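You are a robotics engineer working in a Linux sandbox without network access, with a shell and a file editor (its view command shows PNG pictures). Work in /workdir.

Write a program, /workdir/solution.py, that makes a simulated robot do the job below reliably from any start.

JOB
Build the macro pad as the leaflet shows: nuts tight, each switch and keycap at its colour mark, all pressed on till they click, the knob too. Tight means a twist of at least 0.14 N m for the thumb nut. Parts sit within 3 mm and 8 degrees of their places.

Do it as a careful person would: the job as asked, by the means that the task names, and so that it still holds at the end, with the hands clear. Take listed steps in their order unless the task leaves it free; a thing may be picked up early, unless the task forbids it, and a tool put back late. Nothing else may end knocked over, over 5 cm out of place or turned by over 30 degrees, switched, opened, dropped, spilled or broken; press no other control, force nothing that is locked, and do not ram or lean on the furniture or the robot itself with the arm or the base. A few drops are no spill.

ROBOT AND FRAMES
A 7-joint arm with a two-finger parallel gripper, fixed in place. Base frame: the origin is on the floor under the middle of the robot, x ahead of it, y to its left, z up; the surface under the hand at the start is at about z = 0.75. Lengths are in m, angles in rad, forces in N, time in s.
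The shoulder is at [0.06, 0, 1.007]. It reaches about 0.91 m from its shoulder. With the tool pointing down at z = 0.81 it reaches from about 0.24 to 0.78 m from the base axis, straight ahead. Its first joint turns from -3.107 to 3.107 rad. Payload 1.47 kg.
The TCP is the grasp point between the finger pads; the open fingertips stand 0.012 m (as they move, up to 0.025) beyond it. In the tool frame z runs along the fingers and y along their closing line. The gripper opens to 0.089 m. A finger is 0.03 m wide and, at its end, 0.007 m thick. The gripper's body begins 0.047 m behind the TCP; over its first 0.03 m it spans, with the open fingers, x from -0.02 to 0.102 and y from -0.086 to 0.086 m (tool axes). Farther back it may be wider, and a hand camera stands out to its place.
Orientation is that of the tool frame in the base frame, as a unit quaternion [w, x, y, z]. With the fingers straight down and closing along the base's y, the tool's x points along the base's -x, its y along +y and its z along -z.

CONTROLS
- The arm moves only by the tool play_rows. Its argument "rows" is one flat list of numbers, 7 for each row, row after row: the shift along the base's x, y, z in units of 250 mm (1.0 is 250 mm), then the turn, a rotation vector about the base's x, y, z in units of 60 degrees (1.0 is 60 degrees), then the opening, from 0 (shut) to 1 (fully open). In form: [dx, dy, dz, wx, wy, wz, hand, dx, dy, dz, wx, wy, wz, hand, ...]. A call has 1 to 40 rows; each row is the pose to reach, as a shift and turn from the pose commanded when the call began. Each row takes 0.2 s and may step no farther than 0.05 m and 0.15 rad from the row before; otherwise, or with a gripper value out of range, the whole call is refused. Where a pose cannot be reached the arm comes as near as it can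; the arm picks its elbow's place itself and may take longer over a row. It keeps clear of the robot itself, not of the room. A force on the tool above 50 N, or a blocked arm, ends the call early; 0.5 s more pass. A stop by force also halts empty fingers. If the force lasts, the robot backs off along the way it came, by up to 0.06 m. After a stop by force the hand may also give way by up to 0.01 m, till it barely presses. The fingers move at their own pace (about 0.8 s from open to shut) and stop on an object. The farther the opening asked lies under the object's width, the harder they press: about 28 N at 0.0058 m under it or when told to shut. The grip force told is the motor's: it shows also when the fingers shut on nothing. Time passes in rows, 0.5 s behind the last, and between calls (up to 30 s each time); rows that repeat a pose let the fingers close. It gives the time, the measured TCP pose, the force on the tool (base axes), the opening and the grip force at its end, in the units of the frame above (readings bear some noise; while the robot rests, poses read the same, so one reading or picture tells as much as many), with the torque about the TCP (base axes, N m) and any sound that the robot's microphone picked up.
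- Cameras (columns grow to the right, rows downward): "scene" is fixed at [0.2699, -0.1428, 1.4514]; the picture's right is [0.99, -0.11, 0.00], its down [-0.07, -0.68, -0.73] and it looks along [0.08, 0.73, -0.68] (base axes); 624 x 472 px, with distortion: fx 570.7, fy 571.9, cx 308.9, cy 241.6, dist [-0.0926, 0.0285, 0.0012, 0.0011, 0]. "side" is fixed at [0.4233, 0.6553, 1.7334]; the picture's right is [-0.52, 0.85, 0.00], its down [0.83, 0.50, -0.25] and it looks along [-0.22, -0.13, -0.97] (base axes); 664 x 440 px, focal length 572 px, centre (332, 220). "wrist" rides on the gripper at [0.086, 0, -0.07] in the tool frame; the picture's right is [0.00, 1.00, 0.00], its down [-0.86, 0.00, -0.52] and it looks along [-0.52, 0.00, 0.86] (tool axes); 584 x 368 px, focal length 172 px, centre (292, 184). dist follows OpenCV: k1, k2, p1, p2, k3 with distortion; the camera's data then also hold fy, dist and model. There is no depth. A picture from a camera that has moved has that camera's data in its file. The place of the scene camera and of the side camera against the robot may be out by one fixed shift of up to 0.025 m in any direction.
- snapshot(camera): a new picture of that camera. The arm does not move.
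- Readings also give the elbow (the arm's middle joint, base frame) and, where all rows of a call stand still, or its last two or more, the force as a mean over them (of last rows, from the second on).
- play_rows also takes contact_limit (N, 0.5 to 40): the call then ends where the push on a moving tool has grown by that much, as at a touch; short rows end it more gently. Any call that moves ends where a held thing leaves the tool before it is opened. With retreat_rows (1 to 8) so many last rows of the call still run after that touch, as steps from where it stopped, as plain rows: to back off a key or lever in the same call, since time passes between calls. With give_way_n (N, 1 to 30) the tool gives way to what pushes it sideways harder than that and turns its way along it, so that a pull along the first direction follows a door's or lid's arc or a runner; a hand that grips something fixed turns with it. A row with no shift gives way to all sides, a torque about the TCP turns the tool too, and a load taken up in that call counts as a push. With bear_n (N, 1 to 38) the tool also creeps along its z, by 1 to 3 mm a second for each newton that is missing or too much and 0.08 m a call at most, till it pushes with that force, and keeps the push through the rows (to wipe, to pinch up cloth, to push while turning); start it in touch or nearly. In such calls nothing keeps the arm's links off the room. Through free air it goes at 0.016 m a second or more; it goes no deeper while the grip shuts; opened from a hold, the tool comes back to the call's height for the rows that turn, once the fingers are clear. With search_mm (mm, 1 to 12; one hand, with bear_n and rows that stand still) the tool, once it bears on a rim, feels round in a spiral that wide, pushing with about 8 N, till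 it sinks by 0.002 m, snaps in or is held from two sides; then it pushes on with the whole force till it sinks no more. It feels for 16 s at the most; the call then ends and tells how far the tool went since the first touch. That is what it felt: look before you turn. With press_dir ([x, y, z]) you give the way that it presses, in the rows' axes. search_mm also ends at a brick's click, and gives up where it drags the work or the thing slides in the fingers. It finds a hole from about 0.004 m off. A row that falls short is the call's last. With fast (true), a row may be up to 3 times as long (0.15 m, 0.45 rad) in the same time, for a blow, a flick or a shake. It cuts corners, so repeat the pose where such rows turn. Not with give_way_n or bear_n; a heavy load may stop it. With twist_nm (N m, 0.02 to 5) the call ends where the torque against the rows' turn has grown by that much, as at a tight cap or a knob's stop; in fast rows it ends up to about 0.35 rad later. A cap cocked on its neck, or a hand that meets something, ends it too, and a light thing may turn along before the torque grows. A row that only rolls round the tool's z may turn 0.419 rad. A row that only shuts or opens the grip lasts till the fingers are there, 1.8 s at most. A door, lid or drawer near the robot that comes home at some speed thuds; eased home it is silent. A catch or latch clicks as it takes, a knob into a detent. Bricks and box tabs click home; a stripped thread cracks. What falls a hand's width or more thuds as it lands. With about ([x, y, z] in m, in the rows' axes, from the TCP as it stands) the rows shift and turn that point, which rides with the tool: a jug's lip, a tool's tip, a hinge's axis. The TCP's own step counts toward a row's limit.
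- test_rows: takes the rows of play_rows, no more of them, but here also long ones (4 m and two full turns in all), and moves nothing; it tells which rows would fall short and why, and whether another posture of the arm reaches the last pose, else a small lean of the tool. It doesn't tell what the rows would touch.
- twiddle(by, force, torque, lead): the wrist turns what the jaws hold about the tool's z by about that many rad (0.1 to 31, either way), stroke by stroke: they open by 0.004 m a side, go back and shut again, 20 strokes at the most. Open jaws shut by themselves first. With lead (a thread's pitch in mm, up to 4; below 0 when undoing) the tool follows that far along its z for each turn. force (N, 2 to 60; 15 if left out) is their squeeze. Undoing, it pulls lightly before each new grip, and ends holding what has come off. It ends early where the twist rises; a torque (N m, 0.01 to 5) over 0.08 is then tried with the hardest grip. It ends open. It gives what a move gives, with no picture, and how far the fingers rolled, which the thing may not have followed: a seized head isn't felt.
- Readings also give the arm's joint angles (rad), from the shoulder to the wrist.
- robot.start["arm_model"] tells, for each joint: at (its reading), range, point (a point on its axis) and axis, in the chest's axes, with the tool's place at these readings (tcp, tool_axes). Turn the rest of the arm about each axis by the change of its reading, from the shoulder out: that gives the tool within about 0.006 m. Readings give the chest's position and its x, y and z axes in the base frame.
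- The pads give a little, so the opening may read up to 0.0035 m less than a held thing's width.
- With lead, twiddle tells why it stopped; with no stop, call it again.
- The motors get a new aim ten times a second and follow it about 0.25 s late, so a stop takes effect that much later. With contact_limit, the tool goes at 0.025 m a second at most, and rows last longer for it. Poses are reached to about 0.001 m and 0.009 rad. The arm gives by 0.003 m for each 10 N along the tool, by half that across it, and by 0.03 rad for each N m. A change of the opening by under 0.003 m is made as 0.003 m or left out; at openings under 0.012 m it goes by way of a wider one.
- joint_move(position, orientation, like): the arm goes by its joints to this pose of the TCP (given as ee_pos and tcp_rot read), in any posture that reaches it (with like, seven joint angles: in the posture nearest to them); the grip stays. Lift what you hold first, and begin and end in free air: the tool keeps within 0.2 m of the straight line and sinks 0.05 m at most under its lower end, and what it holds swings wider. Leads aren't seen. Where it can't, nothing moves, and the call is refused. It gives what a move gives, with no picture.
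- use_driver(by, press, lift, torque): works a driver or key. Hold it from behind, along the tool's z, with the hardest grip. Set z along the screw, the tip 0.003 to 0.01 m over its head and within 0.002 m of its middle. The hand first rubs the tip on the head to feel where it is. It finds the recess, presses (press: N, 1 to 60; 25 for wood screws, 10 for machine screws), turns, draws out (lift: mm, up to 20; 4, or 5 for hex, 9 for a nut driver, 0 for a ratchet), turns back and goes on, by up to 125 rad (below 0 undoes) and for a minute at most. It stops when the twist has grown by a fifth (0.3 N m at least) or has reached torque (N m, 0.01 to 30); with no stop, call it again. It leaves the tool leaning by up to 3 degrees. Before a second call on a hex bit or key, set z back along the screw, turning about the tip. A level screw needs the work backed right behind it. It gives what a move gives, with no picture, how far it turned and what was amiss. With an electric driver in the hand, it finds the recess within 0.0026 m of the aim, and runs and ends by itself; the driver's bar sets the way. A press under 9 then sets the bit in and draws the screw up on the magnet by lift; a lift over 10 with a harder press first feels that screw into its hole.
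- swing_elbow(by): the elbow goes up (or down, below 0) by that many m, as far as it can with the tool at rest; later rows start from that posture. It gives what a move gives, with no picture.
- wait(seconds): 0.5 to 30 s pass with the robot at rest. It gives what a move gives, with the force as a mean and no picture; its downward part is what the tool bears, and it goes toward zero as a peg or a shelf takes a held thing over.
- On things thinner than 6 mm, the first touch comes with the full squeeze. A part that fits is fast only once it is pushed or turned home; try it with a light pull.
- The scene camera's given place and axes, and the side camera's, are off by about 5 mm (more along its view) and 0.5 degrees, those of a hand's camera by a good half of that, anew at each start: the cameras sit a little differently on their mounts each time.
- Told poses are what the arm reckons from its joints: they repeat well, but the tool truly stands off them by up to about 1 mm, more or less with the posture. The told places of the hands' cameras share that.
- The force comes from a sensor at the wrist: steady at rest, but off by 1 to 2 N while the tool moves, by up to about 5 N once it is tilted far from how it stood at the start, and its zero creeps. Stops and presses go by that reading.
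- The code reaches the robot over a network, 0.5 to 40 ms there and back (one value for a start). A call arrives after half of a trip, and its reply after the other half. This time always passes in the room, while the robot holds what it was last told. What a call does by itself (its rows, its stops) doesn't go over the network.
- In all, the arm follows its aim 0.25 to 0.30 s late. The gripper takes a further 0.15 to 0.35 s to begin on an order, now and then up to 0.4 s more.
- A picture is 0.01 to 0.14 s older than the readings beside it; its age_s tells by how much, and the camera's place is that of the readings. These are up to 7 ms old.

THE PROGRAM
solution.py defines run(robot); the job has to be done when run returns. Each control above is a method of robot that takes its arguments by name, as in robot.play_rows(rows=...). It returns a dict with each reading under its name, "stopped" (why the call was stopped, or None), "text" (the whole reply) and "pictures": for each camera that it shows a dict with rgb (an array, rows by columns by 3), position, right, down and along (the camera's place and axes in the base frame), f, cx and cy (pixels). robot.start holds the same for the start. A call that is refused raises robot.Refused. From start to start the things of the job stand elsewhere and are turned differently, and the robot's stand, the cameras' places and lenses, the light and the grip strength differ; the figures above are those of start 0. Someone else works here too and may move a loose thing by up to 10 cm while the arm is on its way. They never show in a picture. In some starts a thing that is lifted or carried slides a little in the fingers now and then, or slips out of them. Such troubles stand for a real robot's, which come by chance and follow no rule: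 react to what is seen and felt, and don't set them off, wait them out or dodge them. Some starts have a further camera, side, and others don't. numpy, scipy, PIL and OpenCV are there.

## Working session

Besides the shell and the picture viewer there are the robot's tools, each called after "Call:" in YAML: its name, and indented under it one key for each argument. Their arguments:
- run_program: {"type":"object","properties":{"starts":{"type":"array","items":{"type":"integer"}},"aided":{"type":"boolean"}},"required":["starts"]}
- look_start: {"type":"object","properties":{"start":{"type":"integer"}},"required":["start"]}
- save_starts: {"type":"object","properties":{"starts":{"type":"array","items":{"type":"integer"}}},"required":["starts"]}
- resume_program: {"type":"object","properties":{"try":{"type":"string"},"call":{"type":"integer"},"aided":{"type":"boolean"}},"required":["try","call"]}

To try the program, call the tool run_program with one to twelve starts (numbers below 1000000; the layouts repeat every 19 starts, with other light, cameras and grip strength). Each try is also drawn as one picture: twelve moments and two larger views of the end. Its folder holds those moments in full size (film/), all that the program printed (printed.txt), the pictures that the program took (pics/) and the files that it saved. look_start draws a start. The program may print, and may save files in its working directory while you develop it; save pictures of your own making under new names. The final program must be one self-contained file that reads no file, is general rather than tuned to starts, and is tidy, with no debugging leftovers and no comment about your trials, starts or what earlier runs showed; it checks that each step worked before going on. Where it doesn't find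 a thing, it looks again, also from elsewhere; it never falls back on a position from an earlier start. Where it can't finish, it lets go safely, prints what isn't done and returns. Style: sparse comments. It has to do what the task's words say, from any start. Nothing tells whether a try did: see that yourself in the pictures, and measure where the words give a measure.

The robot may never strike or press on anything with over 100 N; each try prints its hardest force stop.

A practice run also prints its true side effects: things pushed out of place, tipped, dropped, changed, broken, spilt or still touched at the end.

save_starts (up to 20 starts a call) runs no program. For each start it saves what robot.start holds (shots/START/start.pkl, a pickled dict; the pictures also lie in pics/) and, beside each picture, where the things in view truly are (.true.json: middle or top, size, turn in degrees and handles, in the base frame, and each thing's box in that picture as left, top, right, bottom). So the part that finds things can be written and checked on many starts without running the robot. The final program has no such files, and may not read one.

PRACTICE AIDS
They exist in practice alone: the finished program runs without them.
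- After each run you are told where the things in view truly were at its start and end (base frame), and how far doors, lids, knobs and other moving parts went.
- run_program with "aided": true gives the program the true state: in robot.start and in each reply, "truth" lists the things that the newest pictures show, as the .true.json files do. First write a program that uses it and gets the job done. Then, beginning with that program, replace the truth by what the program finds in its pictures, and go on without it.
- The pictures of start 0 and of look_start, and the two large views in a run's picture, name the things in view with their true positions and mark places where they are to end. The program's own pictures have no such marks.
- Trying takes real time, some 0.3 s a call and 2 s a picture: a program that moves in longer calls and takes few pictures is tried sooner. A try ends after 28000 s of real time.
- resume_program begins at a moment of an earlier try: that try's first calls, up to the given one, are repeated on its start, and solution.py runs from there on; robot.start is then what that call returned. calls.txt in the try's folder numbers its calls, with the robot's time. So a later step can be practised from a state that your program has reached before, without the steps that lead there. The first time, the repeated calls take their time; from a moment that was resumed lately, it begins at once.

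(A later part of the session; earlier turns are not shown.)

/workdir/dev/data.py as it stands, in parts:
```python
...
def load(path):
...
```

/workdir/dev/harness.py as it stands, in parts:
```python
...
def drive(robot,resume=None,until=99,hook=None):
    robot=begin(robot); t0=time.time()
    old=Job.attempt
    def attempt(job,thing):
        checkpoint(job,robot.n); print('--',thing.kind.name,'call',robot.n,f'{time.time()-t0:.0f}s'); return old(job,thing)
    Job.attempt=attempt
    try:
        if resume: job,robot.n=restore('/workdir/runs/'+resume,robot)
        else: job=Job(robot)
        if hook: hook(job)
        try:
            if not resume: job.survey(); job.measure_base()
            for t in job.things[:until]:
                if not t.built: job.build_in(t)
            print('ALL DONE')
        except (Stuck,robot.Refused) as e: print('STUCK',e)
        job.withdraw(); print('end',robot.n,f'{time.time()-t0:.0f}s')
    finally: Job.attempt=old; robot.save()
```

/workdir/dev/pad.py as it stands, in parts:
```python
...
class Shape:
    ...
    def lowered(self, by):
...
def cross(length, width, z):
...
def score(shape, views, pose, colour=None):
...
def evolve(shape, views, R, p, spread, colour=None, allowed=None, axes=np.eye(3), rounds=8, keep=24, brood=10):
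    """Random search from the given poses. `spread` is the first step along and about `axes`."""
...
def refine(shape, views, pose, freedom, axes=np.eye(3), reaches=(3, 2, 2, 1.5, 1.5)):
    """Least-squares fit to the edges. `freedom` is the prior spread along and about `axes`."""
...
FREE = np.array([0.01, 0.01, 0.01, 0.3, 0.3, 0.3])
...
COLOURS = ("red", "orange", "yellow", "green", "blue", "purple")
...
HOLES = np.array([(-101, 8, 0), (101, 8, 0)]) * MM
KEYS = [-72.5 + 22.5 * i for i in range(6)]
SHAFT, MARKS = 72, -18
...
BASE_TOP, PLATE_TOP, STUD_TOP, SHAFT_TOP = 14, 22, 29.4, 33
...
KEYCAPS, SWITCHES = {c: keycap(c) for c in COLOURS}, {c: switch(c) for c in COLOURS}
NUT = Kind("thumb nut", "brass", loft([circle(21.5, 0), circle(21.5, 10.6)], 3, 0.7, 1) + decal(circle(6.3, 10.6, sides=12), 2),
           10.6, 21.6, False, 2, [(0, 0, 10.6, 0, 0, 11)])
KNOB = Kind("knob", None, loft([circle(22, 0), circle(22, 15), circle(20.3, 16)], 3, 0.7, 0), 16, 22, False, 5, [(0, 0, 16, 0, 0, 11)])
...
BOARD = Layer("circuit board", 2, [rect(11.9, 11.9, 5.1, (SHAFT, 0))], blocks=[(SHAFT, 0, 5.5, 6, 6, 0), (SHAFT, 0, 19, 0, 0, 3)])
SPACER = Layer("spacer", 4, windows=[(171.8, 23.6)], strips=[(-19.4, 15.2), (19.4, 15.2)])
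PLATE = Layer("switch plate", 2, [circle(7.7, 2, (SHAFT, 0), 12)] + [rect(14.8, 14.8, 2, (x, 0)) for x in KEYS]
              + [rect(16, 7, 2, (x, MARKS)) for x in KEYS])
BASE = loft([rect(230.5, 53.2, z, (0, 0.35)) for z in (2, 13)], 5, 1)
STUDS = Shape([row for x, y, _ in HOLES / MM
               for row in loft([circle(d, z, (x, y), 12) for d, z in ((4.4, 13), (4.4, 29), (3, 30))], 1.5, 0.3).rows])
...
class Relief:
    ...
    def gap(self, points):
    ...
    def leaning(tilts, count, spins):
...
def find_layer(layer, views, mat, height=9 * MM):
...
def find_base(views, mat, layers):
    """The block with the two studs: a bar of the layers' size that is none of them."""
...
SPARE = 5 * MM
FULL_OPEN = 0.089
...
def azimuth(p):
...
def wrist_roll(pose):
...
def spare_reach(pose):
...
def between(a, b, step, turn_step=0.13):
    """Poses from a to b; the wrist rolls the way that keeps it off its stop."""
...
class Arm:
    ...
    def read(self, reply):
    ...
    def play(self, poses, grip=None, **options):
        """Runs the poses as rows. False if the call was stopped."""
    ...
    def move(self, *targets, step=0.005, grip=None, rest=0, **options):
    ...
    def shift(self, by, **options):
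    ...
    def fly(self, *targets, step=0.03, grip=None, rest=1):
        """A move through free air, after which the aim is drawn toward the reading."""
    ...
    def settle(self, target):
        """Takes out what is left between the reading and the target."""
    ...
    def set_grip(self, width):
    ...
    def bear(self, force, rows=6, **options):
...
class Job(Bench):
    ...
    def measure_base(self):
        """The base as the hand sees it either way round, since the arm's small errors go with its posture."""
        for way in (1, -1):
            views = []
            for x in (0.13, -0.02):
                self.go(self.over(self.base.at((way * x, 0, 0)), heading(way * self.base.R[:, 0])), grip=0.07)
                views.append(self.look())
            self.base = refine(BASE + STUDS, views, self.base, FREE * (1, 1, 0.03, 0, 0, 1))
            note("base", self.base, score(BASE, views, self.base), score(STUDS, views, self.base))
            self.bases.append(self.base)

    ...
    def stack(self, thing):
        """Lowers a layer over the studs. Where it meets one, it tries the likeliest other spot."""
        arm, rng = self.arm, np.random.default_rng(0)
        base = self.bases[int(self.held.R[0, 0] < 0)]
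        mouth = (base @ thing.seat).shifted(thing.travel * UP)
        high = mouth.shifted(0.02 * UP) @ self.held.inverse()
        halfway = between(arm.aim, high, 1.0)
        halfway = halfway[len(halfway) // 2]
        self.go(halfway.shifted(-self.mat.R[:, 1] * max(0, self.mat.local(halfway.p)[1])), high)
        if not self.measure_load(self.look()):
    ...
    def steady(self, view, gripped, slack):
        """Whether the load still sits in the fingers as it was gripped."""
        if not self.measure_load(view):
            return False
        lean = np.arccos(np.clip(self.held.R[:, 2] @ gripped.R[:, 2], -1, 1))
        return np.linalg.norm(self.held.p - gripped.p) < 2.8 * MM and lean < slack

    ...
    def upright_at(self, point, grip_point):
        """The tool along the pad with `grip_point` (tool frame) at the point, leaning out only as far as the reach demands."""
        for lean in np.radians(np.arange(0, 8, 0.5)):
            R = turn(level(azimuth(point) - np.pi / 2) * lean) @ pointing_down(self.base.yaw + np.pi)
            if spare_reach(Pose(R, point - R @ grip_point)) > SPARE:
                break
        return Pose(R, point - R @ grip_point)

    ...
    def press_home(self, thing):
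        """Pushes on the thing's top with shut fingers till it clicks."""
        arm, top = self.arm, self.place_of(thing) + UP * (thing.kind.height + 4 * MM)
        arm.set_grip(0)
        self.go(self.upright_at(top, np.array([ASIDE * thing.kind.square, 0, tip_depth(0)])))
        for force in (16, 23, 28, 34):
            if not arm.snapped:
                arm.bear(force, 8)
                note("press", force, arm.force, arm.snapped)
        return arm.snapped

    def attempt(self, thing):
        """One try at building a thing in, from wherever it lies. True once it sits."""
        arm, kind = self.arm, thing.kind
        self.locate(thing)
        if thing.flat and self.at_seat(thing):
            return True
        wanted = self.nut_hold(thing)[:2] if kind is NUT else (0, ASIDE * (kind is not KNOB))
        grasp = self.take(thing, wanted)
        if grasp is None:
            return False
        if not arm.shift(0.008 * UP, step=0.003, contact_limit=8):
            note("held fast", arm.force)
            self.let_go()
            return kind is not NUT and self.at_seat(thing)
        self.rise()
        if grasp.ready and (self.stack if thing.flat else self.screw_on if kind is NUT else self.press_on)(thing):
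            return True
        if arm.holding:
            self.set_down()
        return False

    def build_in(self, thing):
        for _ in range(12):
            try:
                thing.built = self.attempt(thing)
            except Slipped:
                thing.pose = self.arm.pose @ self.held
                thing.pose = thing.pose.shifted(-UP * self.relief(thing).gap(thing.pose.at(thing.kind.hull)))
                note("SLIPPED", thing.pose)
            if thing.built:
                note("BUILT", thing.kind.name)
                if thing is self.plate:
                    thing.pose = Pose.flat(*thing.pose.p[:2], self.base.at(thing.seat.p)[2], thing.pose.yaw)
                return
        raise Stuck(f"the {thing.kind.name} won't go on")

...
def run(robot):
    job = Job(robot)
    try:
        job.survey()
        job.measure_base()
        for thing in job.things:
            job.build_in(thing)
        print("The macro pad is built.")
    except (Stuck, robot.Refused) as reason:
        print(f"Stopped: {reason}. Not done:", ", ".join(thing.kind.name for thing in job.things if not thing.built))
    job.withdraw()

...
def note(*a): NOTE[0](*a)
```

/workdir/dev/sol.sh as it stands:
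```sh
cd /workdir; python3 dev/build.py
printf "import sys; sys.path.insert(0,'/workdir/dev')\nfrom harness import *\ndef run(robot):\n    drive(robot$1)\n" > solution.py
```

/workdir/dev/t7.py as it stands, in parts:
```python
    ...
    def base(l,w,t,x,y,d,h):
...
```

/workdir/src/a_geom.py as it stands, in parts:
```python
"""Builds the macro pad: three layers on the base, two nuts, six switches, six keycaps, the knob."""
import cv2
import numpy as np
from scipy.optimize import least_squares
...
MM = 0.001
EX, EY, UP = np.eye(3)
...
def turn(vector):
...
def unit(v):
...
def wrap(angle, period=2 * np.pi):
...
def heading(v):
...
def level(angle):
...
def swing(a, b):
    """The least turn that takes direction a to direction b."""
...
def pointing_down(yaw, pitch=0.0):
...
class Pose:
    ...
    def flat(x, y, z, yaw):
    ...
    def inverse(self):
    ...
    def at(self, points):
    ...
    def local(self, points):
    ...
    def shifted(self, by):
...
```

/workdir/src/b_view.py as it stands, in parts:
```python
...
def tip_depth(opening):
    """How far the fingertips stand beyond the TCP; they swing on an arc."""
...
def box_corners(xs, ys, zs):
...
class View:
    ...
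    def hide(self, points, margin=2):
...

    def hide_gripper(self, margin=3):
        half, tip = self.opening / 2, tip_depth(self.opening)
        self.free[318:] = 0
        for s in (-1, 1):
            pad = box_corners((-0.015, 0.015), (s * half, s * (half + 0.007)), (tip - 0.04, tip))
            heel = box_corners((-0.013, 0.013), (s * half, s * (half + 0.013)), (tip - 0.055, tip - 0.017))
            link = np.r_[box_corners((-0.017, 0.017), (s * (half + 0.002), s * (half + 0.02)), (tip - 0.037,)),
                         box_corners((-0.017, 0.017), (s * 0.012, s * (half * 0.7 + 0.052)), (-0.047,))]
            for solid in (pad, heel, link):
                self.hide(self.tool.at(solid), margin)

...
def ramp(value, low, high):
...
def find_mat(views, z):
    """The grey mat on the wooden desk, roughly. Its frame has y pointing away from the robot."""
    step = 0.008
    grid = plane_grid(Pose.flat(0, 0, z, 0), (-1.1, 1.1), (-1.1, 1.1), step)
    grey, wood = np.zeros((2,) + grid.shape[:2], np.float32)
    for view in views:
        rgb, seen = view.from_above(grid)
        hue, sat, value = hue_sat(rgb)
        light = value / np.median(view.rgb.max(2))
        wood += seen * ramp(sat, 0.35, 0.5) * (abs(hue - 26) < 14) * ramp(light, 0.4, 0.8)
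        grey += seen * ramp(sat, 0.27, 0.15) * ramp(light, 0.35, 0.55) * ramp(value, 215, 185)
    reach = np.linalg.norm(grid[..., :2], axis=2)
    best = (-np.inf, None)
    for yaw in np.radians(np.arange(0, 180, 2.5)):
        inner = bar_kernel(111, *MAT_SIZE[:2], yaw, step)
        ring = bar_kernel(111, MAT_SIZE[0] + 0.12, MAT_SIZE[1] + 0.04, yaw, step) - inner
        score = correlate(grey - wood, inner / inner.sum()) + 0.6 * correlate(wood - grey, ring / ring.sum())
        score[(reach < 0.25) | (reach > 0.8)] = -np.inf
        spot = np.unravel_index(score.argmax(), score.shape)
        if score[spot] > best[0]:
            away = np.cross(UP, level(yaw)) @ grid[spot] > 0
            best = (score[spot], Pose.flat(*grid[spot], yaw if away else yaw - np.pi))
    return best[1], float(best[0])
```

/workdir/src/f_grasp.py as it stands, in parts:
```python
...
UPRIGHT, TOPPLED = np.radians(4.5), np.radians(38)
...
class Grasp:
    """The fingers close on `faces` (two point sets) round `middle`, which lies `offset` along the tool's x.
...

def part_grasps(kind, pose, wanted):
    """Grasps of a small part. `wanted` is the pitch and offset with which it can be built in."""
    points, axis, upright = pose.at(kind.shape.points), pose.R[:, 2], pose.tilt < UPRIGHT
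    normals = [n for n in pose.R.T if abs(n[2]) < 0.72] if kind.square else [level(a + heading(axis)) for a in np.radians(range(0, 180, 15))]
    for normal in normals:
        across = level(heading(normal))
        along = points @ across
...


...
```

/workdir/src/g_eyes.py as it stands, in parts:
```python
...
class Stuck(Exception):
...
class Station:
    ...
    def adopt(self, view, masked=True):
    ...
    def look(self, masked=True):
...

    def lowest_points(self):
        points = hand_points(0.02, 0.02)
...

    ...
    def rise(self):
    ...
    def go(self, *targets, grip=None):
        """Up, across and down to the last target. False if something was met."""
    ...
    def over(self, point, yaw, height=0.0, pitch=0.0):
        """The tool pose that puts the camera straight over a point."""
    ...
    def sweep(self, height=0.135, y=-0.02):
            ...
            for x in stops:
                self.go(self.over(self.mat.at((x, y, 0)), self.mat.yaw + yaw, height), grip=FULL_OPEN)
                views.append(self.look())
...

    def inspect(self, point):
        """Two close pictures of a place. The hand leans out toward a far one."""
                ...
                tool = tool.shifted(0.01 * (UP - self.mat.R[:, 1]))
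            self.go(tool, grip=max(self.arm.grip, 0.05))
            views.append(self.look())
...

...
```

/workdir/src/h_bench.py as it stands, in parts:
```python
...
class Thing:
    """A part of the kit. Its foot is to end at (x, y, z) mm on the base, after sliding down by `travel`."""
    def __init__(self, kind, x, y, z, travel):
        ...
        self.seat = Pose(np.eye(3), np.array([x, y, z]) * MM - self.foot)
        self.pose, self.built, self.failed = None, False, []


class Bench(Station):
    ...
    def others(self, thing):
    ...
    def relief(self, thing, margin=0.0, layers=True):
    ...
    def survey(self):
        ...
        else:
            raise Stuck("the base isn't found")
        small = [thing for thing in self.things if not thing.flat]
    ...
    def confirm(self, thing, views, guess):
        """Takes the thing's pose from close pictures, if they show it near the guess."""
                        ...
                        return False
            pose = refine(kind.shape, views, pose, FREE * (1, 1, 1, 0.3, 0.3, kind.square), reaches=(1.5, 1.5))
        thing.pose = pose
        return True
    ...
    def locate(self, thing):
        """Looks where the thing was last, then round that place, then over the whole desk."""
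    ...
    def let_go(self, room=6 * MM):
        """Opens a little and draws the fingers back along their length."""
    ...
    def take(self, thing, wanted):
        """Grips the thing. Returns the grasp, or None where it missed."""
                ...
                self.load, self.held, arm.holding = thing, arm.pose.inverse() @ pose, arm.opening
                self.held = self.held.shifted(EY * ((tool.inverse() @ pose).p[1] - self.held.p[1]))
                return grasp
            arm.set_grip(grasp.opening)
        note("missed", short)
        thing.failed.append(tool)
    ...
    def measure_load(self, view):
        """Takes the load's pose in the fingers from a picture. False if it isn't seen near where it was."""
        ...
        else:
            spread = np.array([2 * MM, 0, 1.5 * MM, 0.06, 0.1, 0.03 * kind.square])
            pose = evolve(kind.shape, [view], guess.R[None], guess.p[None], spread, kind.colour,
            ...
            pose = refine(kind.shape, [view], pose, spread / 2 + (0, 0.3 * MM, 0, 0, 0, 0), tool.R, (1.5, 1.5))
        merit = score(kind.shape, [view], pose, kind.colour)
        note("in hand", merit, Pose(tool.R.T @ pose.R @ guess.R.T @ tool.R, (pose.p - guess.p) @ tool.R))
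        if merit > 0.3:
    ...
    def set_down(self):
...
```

```bash
cd /workdir && python3 - <<'E'
import re
p='src/h_bench.py'; s=open(p).read()
s=s.replace('''            pose = refine(kind.shape, views, pose, FREE * (1, 1, 1, 0.3, 0.3, kind.square), reaches=(1.5, 1.5))
''','''            leaning = refine(kind.shape, views, pose, FREE * (1, 1, 1, 0.5, 0.5, kind.square), reaches=(1.5, 1.5))
            if leaning.tilt > UPRIGHT and score(kind.shape, views, leaning, kind.colour) > merit + 0.03:
                pose = leaning
''')
s=s.replace('''                self.held = self.held.shifted(EY * ((tool.inverse() @ pose).p[1] - self.held.p[1]))
''','''                self.held = self.held.shifted(EY * ((tool.inverse() @ pose).p[1] - self.held.p[1]))
                if not thing.flat:
                    self.held.R = squared(kind, self.held.R)
''')
a=s.index("            spread = np.array([2 * MM, 0, 1.5 * MM, 0.06"); b=s.index("        merit = score(kind.shape, [view], pose, kind.colour)\n        note(\"in hand\"")
s=s[:a]+'''            fits = []
            for rock, doubt in ((0, 0), (0.15, 0.05)):
                spread = np.array([2 * MM, 0, 1.5 * MM, 0, rock, 0])
                pose = evolve(kind.shape, [view], guess.R[None], guess.p[None], spread, kind.colour,
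                              lambda R, p: 15 * np.linalg.norm(p - guess.p, axis=1), tool.R, keep=12, brood=16)[0]
                pose = refine(kind.shape, [view], pose, spread / 2 + (0, 0.3 * MM, 0, 0, 0, 0), tool.R, (1.5, 1.5))
                fits.append((score(kind.shape, [view], pose, kind.colour) - doubt, pose))
            pose = max(fits, key=lambda fit: fit[0])[1]
'''+s[b:]
open(p,'w').write(s)

p='src/f_grasp.py'; s=open(p).read()
s=s.replace('''def part_grasps(''','''def squared(kind, R):
    """A part's turn in the tool frame, once the pads have set it straight."""
    sides = R.T if kind.square else [R[:, 2], unit(EY - R[:, 2] * R[1, 2])]
    side = max(sides, key=lambda side: abs(side[1]))
    return swing(side * np.sign(side[1]), EY) @ R


def part_grasps(''')
open(p,'w').write(s)

p='src/g_eyes.py'; s=open(p).read()
s=s.replace('''self.mat.yaw + yaw, height), grip=FULL_OPEN)''','''self.mat.yaw + yaw, height), grip=self.spread(FULL_OPEN))''')
s=s.replace('''grip=max(self.arm.grip, 0.05))''','''grip=self.spread(0.05))''')
s=s.replace('''    def lowest_points(self):''','''    def spread(self, opening):
        return self.arm.grip if self.arm.holding else opening

    def lowest_points(self):''')
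open(p,'w').write(s)
E
cat > src/i_job.py <<'E'
# ---------------------------------------------------------------- the steps

TIGHT, FIRM, THREAD = 0.23, 0.16, 0.8 * MM
ASIDE = 5 * MM


class Job(Bench):
    def __init__(self, robot):
        things = [Thing(layer, 0, 0, z, top - z) for layer, z, top in ((BOARD, 14, STUD_TOP), (SPACER, 16, STUD_TOP), (PLATE, 20, SHAFT_TOP))]
        things += [Thing(NUT, x, y, PLATE_TOP, STUD_TOP - PLATE_TOP) for x, y, _ in HOLES[::-1] / MM]
        things += [Thing(SWITCHES[colour], x, 0, PLATE_TOP - 5, 5) for colour, x in zip(COLOURS, KEYS)]
        things += [Thing(KEYCAPS[colour], x, 0, PLATE_TOP + 7, 3.6) for colour, x in zip(COLOURS, KEYS)]
        things += [Thing(KNOB, SHAFT, 0, PLATE_TOP + 3, 8)]
        super().__init__(robot, things)
        self.bases = []

    # The pad lies loose on the mat, so its place is checked before each part goes on.

    def top_layer(self):
        return next((thing for thing in self.things[::-1] if thing.flat and thing.built), None)

    def put_base(self, pose):
        self.base = Pose.flat(*pose.p[:2], self.mat.p[2], pose.yaw)
        for thing in self.things:
            if thing.built:
                thing.pose = self.base @ thing.seat

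    def measure_base(self):
        """The base as the hand sees it either way round, since the arm's small errors go with its posture."""
        for way in (1, -1):
            views = []
            for x in (0.13, -0.02):
                self.go(self.over(self.base.at((way * x, 0, 0)), heading(way * self.base.R[:, 0])), grip=0.07)
                views.append(self.look())
            self.base = refine(BASE + STUDS, views, self.base, FREE * (1, 1, 0.03, 0, 0, 1))
            note("base", self.base, score(BASE, views, self.base), score(STUDS, views, self.base))
            self.bases.append(self.base)
        self.put_base(self.base.shifted((self.bases[0].p - self.base.p) / 2))

    def follow_pad(self, views):
        """Takes the pad's place from pictures. False if they don't show it near where it was."""
        top = self.top_layer()
        shape = top.kind.shape.lowered(-top.seat.p[2]) if top else BASE
        for view in views:
            for thing in self.things:
                if thing.built and not thing.flat:
                    view.hide(thing.pose.at(thing.kind.hull), 1)
            if self.arm.holding:
                view.hide((view.tool @ self.held).at(self.load.kind.hull))
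        shifts = box_corners(*[np.arange(-6, 7, 2) * MM] * 2, (0,))
        pose = evolve(shape, views, np.tile(self.base.R, (len(shifts), 1, 1)), self.base.p + shifts, np.array([1.5, 1.5, 0, 0, 0, 10]) * MM,
                      allowed=lambda R, p: 10 * np.linalg.norm(p - self.base.p, axis=1), keep=12)[0]
        pose = refine(shape, views, pose, np.array([1, 1, 0, 0, 0, 5]) * MM, reaches=(2, 1.5, 1.5))
        note("pad", score(shape, views, pose), self.base.inverse() @ pose)
        if score(shape, views, pose) < 0.3:
            return False
        if np.linalg.norm(pose.at(HOLES) - self.base.at(HOLES), axis=1).max() > 3.5 * MM or (top and top.kind is PLATE):
            self.put_base(pose)
            self.bases = [self.base] * 2
        return True

    def find_pad(self):
        top = self.top_layer()
        for sweep in ((0.135, -0.02), (0.1, 0.03)):
            views = self.sweep(*sweep)
            if top:
                merit, pose = find_layer(top.kind, views, self.mat, top.seat.p[2] + top.kind.thickness)
            else:
                merit, pose = find_base(views, self.mat, [thing.pose for thing in self.others(self.load) if thing.flat])
            note("find pad", merit, pose)
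            if merit > 0.3:
                self.put_base(pose)
                self.bases = [self.base] * 2
                return
        raise Stuck("the base isn't found")

    def hover(self, way):
        """Takes the load along way() to the pad. Returns a picture from there, which shows the pad in its place."""
        for again in (False, True):
            self.go(*way())
            view = self.look()
            if self.follow_pad([self.adopt(copy.copy(view))]) or again:
                return view
            self.find_pad()

    def offset(self, thing):
        return (self.base @ thing.seat).local(thing.pose.p)

    def at_seat(self, thing, slack=3 * MM):
        miss = self.offset(thing)
        turned = abs(wrap(thing.pose.yaw - self.base.yaw, 2 * np.pi if thing.flat else np.pi / 2)) * (thing.kind not in (NUT, KNOB))
        return np.linalg.norm(miss[:2]) < 3 * MM and abs(miss[2]) < slack and max(thing.pose.tilt, turned) < (0.028 if thing.flat else 0.14)

    def height_over(self, thing):
        return self.arm.pose.at(self.held.at(thing.foot))[2] - self.base.at(thing.seat.at(thing.foot))[2]

    def steady(self, view, gripped, slack):
        """Whether the load still sits in the fingers as it was gripped."""
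        if not self.measure_load(view):
            return False
        lean = np.arccos(np.clip(self.held.R[:, 2] @ gripped.R[:, 2], -1, 1))
        return np.linalg.norm(self.held.p - gripped.p) < 2.8 * MM and lean < slack

    # Layers

    def stack(self, thing):
        """Lowers a layer over the studs. Where it meets one, it tries the likeliest other spot."""
        arm, rng = self.arm, np.random.default_rng(0)

        def mouth():
            return (self.bases[int(self.held.R[0, 0] < 0)] @ thing.seat).shifted(thing.travel * UP)

        def way():
            beside = mouth().shifted(0.02 * UP - 0.07 * self.mat.R[:, 1]) @ self.held.inverse()
            path = between(arm.aim, beside, 1.0)
            middle = path[len(path) // 2]
            return middle.shifted(-self.mat.R[:, 1] * max(0, self.mat.local(middle.p)[1] - 0.02)), beside

        self.hover(way)
        self.go(mouth().shifted(0.02 * UP) @ self.held.inverse())
        errors = rng.normal(size=(2000, 3)) * (0.9 * MM, 0.7 * MM, 0.003)
        belief, trial = np.ones(len(errors)), np.zeros(3)

        def passes(trial):
            dx, dy, yaw = (errors - trial).T
            return np.prod([ramp(np.hypot(dx, dy + yaw * x), 1.15 * MM, 0.65 * MM) for x in HOLES[:, 0]], 0)

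        for attempt in range(12):
            if attempt % 3 == 0 and not self.measure_load(self.look()):
                return False
            target = mouth() @ Pose.flat(*trial[:2], 3 * MM, trial[2]) @ self.held.inverse()
            arm.move(target, rest=1, contact_limit=4)
            arm.settle(target)
            arm.shift(UP * (4.5 * MM - self.height_over(thing)), step=0.0015, contact_limit=2.5)
            there = mouth().inverse() @ arm.pose @ self.held
            note("try", trial, there, arm.force, bool(arm.stopped))
            if there.p[2] < -4.5 * MM - (thing.kind is PLATE) * 2 * MM:
                thing.pose = self.base @ thing.seat
                self.let_go(8 * MM)
                return self.confirm(thing, self.inspect(self.base.p), thing.pose) and self.at_seat(thing)
            belief *= 1 - 0.9 * passes(np.r_[there.p[:2], there.yaw])
            trial = max(errors[:400], key=lambda trial: passes(trial) @ belief)
            arm.shift(UP * (3 * MM - there.p[2]), step=0.004)
        return False

    # Nuts

    def nut_hold(self, thing):
        """The pitch and offset of the fingers on a nut, and the wrist's roll at the start and end of a stroke."""
        stud = self.base.at(thing.seat.p) + 0.005 * UP
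        for pitch, offset, roll in ((0, 0, 2.4), (0.15, -8 * MM, 1.0), (0.15, -8 * MM, 0.7), (0.3, -8 * MM, 0.8), (0.3, -8 * MM, 0.5)):
            R = pointing_down(azimuth(stud) + roll, pitch)
            if spare_reach(Pose(R, stud - R @ (offset, 0, 0.022))) > 3 * MM:
                break
        return pitch, offset, roll, max(-roll, -2.0)

    def round_nut(self, middle, roll, pitch):
        R = pointing_down(azimuth(middle) + roll, pitch)
        return Pose(R, middle - R @ self.held.p)

    def roll_nut(self, middle, pitch, end, lead=THREAD, **options):
        start = wrist_roll(self.arm.aim)
        rolls = np.linspace(start, end, 2 + int(abs(end - start) / (0.13 if pitch else 0.33)))[1:]
        self.arm.play([self.round_nut(middle + UP * lead * (roll - start) / (2 * np.pi), roll, pitch) for roll in rolls], **options)

    def start_nut(self, thing):
        """Sets the nut on its stud and turns it till the thread takes."""
        arm, gripped = self.arm, self.held
        pitch, _, first, last = self.nut_hold(thing)

        def over_stud(gap, aside=0):
            return self.round_nut(self.base.at(thing.seat.p) + aside + (thing.travel + gap) * UP, first, pitch)

        for aside in [0] + [1.5 * MM * level(angle) for angle in np.radians([0, 180, 90, 270])]:
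            if not self.steady(self.hover(lambda: [over_stud(14 * MM)]), gripped, 0.09):
                return False
            target = over_stud(2.5 * MM, aside)
            arm.move(target, rest=1)
            arm.settle(target)
            arm.shift(-7 * MM * UP, step=0.0015, contact_limit=3)
            sunk, middle = thing.travel - self.height_over(thing), arm.aim.at(self.held.p)
            note("nut on", sunk, arm.force, arm.stopped)
            if not arm.stopped:
                arm.shift(UP * (sunk + 5 * MM), step=0.004)
                continue
            self.roll_nut(middle - 0.7 * MM * UP, pitch, last)
            idle, middle = arm.force, arm.aim.at(self.held.p)
            if sunk < 1.5 * MM:
                arm.shift(2.5 * MM * UP, rest=2)
                note("pull", idle, arm.force)
            if sunk >= 1.5 * MM or arm.force[2] < min(idle[2], 0) - 2:
                arm.move(self.round_nut(middle, last, pitch))
                thing.pose = Pose(self.base.R, middle)
                return self.run_down(thing)
        return False

    def run_down(self, thing):
        """Turns the nut stroke by stroke till it is tight. The fingers start round it or clear of it."""
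        arm, opening = self.arm, NUT.width + 4.5 * MM
        pitch, offset, first, last = self.nut_hold(thing)
        faces = [np.array([EY * side * NUT.width / 2]) for side in (-1, 1)]
        # beside the encoder's shaft the fingertips must ride high
        middle = np.r_[thing.pose.p[:2], self.base.at(thing.seat.p)[2] + (0.5 if pitch else 3) * MM]
        self.held = Grasp(pointing_down(0, pitch), 0 * UP, faces, UP, NUT.height / 2 - NUT.floor, offset, True, 0).tool.inverse()

        def twist():
            return arm.torque[2] + np.cross(arm.pose.p - middle, arm.force)[2]

        if arm.holding:
            arm.set_grip(opening)
        elif not self.go(self.round_nut(middle, first, pitch), grip=opening):
            return False
        tight = False
        for _ in range(int(9 * 2 * np.pi / (first - last)) + 2):
            self.roll_nut(middle, pitch, first, 0)
            idle, unloaded = twist(), arm.force
            arm.set_grip(0)
            if abs(arm.opening - NUT.width) > 2 * MM:
                break
            self.roll_nut(middle, pitch, last, twist_nm=0.19)
            note("stroke", wrist_roll(arm.pose), arm.force - unloaded, twist() - idle, arm.opening, bool(arm.stopped))
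            twists = [np.inf] if arm.stopped else [twist() - idle]
            if not arm.stopped:
                middle[:2] += 0.12 * MM * (arm.force - unloaded)[:2]
            while not tight and len(twists) < 14 and max(twists[-4:]) > FIRM / 2:
                self.roll_nut(arm.aim.at(self.held.p), pitch, wrist_roll(arm.aim) - 0.04)
                twists.append(twist() - idle)
                tight = twists[-1] > TIGHT or (len(twists) > 6 and min(twists[-6:]) > FIRM)
            note("snug", np.array(twists) * 100) if len(twists) > 1 else 0
            if tight:
                break
            arm.set_grip(opening)
        thing.pose = Pose(self.base.R, middle)
        self.let_go(4 * MM)
        views = self.inspect(middle)
        self.follow_pad(views)
        return tight and self.confirm(thing, views, self.base @ thing.seat) and self.at_seat(thing)

    # Switches, keycaps and the knob

    def upright_at(self, point, grip_point):
        """The tool along the pad with `grip_point` (tool frame) at the point, leaning out only as far as the reach demands."""
        for lean in np.radians(np.arange(0, 8, 0.5)):
            R = turn(level(azimuth(point) - np.pi / 2) * lean) @ pointing_down(self.base.yaw + np.pi)
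            if spare_reach(Pose(R, point - R @ grip_point)) > SPARE:
                break
        return Pose(R, point - R @ grip_point)

    def press_on(self, thing):
        arm, gripped = self.arm, self.held

        def tool(gap):
            return self.upright_at(self.base.at(thing.seat.at(thing.foot)) + (thing.travel + gap) * UP, self.held.at(thing.foot))

        for _ in range(3):
            if not self.steady(self.hover(lambda: [tool(10 * MM)]), gripped, 0.17):
                return False
            target = tool(2.5 * MM)
            arm.move(target, rest=1)
            arm.settle(target)
            arm.snapped = False
            arm.bear(14, 10, search_mm=3)
            note("search", self.height_over(thing), arm.pose.p - target.p, arm.snapped, arm.stopped)
            if not arm.snapped and self.height_over(thing) < max(thing.travel - 1.5 * MM, 2.5 * MM):
                arm.bear(16)
                note("bear", self.height_over(thing), arm.snapped)
            if arm.snapped or self.height_over(thing) < 2.8 * MM:
                thing.pose = self.base @ thing.seat
                self.let_go()
                return arm.snapped or self.press_home(thing)
        return False

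    def press_home(self, thing):
        """Pushes on the thing's top with shut fingers till it clicks."""
        arm, top = self.arm, self.base.at(thing.seat.p) + UP * (thing.kind.height / 2 + 4 * MM)
        arm.set_grip(0)
        self.go(self.upright_at(top, np.array([ASIDE * thing.kind.square, 0, tip_depth(0)])))
        arm.snapped, thing.pressed = False, True
        for force in (16, 23, 28, 34):
            if not arm.snapped:
                arm.bear(force, 8)
                note("press", force, arm.force, arm.snapped, arm.pose.p[2] + 4 * MM - tip_depth(0) - top[2])
        return arm.snapped

    # The whole job

    def attempt(self, thing):
        """One try at building a thing in, from wherever it lies. True once it sits."""
        arm, kind = self.arm, thing.kind
        self.locate(thing)
        if thing.flat and self.at_seat(thing):
            return True
        if kind is NUT and self.at_seat(thing, thing.travel + MM):
            return self.run_down(thing)
        if not thing.flat and not thing.pressed and self.at_seat(thing, thing.travel):
            return self.press_home(thing)
        grasp = self.take(thing, self.nut_hold(thing)[:2] if kind is NUT else (0, ASIDE * (kind is not KNOB)))
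        if grasp is None:
            return False
        if not arm.shift(0.008 * UP, step=0.003, contact_limit=4.5):
            note("held fast", arm.force)
            self.let_go()
            return kind is not NUT and self.at_seat(thing)
        thing.pressed = False
        self.rise()
        if grasp.ready and (self.stack if thing.flat else self.start_nut if kind is NUT else self.press_on)(thing):
            return True
        if arm.holding:
            self.set_down()
        return False

    def build_in(self, thing):
        for _ in range(12):
            try:
                thing.built = self.attempt(thing)
            except Slipped:
                thing.pose = self.arm.pose @ self.held
                thing.pose = thing.pose.shifted(-UP * self.relief(thing).gap(thing.pose.at(thing.kind.hull)))
                note("SLIPPED", thing.pose)
            if thing.built:
                note("BUILT", thing.kind.name)
                self.put_base(thing.pose if thing.kind is PLATE else self.base)
                return
        raise Stuck(f"the {thing.kind.name} won't go on")

    def withdraw(self):
        try:
            if self.arm.holding:
                self.set_down()
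        except Slipped:
            pass
        if self.mat is not None:
            self.rise()
            self.arm.fly(Pose(self.arm.aim.R, (*self.arm.aim.p[:2], self.mat.p[2] + 0.2)))


def run(robot):
    job = Job(robot)
    try:
        job.survey()
        job.measure_base()
        for thing in job.things:
            job.build_in(thing)
        print("The macro pad is built.")
    except (Stuck, robot.Refused) as reason:
        print(f"Stopped: {reason}. Not done:", ", ".join(thing.kind.name for thing in job.things if not thing.built))
    job.withdraw()
E
python3 - <<'E'
p='/workdir/src/h_bench.py'; s=open(p).read()
s=s.replace("self.pose, self.built, self.failed = None, False, []","self.pose, self.built, self.pressed, self.failed = None, False, False, []")
open(p,'w').write(s)
p='/workdir/src/i_job.py'; s=open(p).read()
s=s.replace("self.follow_pad([self.adopt(copy.copy(view))])","self.follow_pad([view])")
s=s.replace('''        for view in views:
            for thing in self.things:
                if thing.built and not thing.flat:
                    view.hide(thing.pose.at(thing.kind.hull), 1)
            if self.arm.holding:
                view.hide((view.tool @ self.held).at(self.load.kind.hull))
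''','''        covers = [thing.pose.at(thing.kind.hull) for thing in self.things if thing.built and not thing.flat]
        views = [view.without(covers + ([(view.tool @ self.held).at(self.load.kind.hull)] if self.arm.holding else [])) for view in views]
''')
open(p,'w').write(s)
p='/workdir/src/b_view.py'; s=open(p).read()
s=s.replace('''    def hide_gripper(''','''    def without(self, things):
        view = copy.copy(self)
        view.free = self.free.copy()
        for points in things:
            view.hide(points, 1)
        return view

    def hide_gripper(''')
open(p,'w').write(s)
p='/workdir/src/a_geom.py'; s=open(p).read()
s=s.replace('import cv2\n','import copy\n\nimport cv2\n')
open(p,'w').write(s)
E
cat dev/build.py; sed -i 's/        if hook: hook(job)/        for t in job.things: t.__dict__.setdefault("pressed",False)\n        if hook: hook(job)/' dev/harness.py
bash dev/sol.sh ",resume='025_start31/ck_112.pkl'"
```

```text
import glob,re
src=''.join(open(f).read() for f in sorted(glob.glob('/workdir/src/*.py'))).rstrip()+'\n'
open('/workdir/dev/pad.py','w').write(src+'\nNOTE=[lambda *a:None]\ndef note(*a): NOTE[0](*a)\n')
open('/workdir/dev/final.py','w').write(''.join(l for l in src.splitlines(True) if not l.lstrip().startswith('note(')))
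```

Call:
resume_program:
  try: "025_start31"
  call: 112

```text
start 31: the program ran to its end; ended at 1161 s after 629 calls; force stops 0; side effects: none; picture: runs/027_start31/film.png
truly, at the start (base frame, m): circuit board middle [0.269, 0.614, 0.773], turned -45.0 degrees; spacer frame middle [0.151, 0.52, 0.766], turned 142.0 degrees; switch plate middle [0.216, 0.569, 0.765], turned -45.0 degrees; thumb nut middle [0.583, 0.299, 0.761], turned 148.0 degrees; thumb nut middle [0.677, 0.298, 0.76], turned 150.0 degrees; red key switch middle [0.429, 0.32, 0.764], turned -132.0 degrees; orange key switch middle [0.336, 0.442, 0.764], turned -45.0 degrees; yellow key switch middle [0.513, 0.265, 0.764], turned -45.0 degrees; green key switch middle [0.373, 0.455, 0.764], turned 52.0 degrees; blue key switch middle [0.501, 0.298, 0.764], turned 65.0 degrees; purple key switch middle [0.372, 0.375, 0.764], turned 125.0 degrees; red keycap middle [0.322, 0.357, 0.761], turned -45.0 degrees; orange keycap middle [0.438, 0.241, 0.761], turned 100.0 degrees; yellow keycap middle [0.302, 0.302, 0.761], turned 3.0 degrees; green keycap middle [0.481, 0.218, 0.761], turned -139.0 degrees; blue keycap middle [0.243, 0.396, 0.761], turned 168.0 degrees
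truly, at the end (base frame, m): circuit board middle [0.46, 0.444, 0.779], turned -45.0 degrees; spacer frame middle [0.459, 0.445, 0.774], turned -44.0 degrees; switch plate middle [0.459, 0.444, 0.776], turned -45.0 degrees; thumb nut middle [0.537, 0.379, 0.783], turned -141.0 degrees; thumb nut middle [0.393, 0.521, 0.783], turned -143.0 degrees; red key switch middle [0.408, 0.494, 0.78], turned -134.0 degrees; orange key switch middle [0.424, 0.479, 0.78], turned -45.0 degrees; yellow key switch middle [0.44, 0.463, 0.78], turned -45.0 degrees; green key switch middle [0.456, 0.447, 0.78], turned 45.0 degrees; blue key switch middle [0.472, 0.431, 0.78], turned -135.0 degrees; purple key switch middle [0.488, 0.415, 0.78], turned -135.0 degrees; red keycap middle [0.408, 0.494, 0.79], turned -44.0 degrees; orange keycap middle [0.424, 0.479, 0.79], turned 135.0 degrees; yellow keycap middle [0.44, 0.463, 0.79], turned 45.0 degrees; green keycap middle [0.456, 0.447, 0.79], turned 136.0 degrees; blue keycap middle [0.472, 0.431, 0.79], turned -134.0 degrees
```

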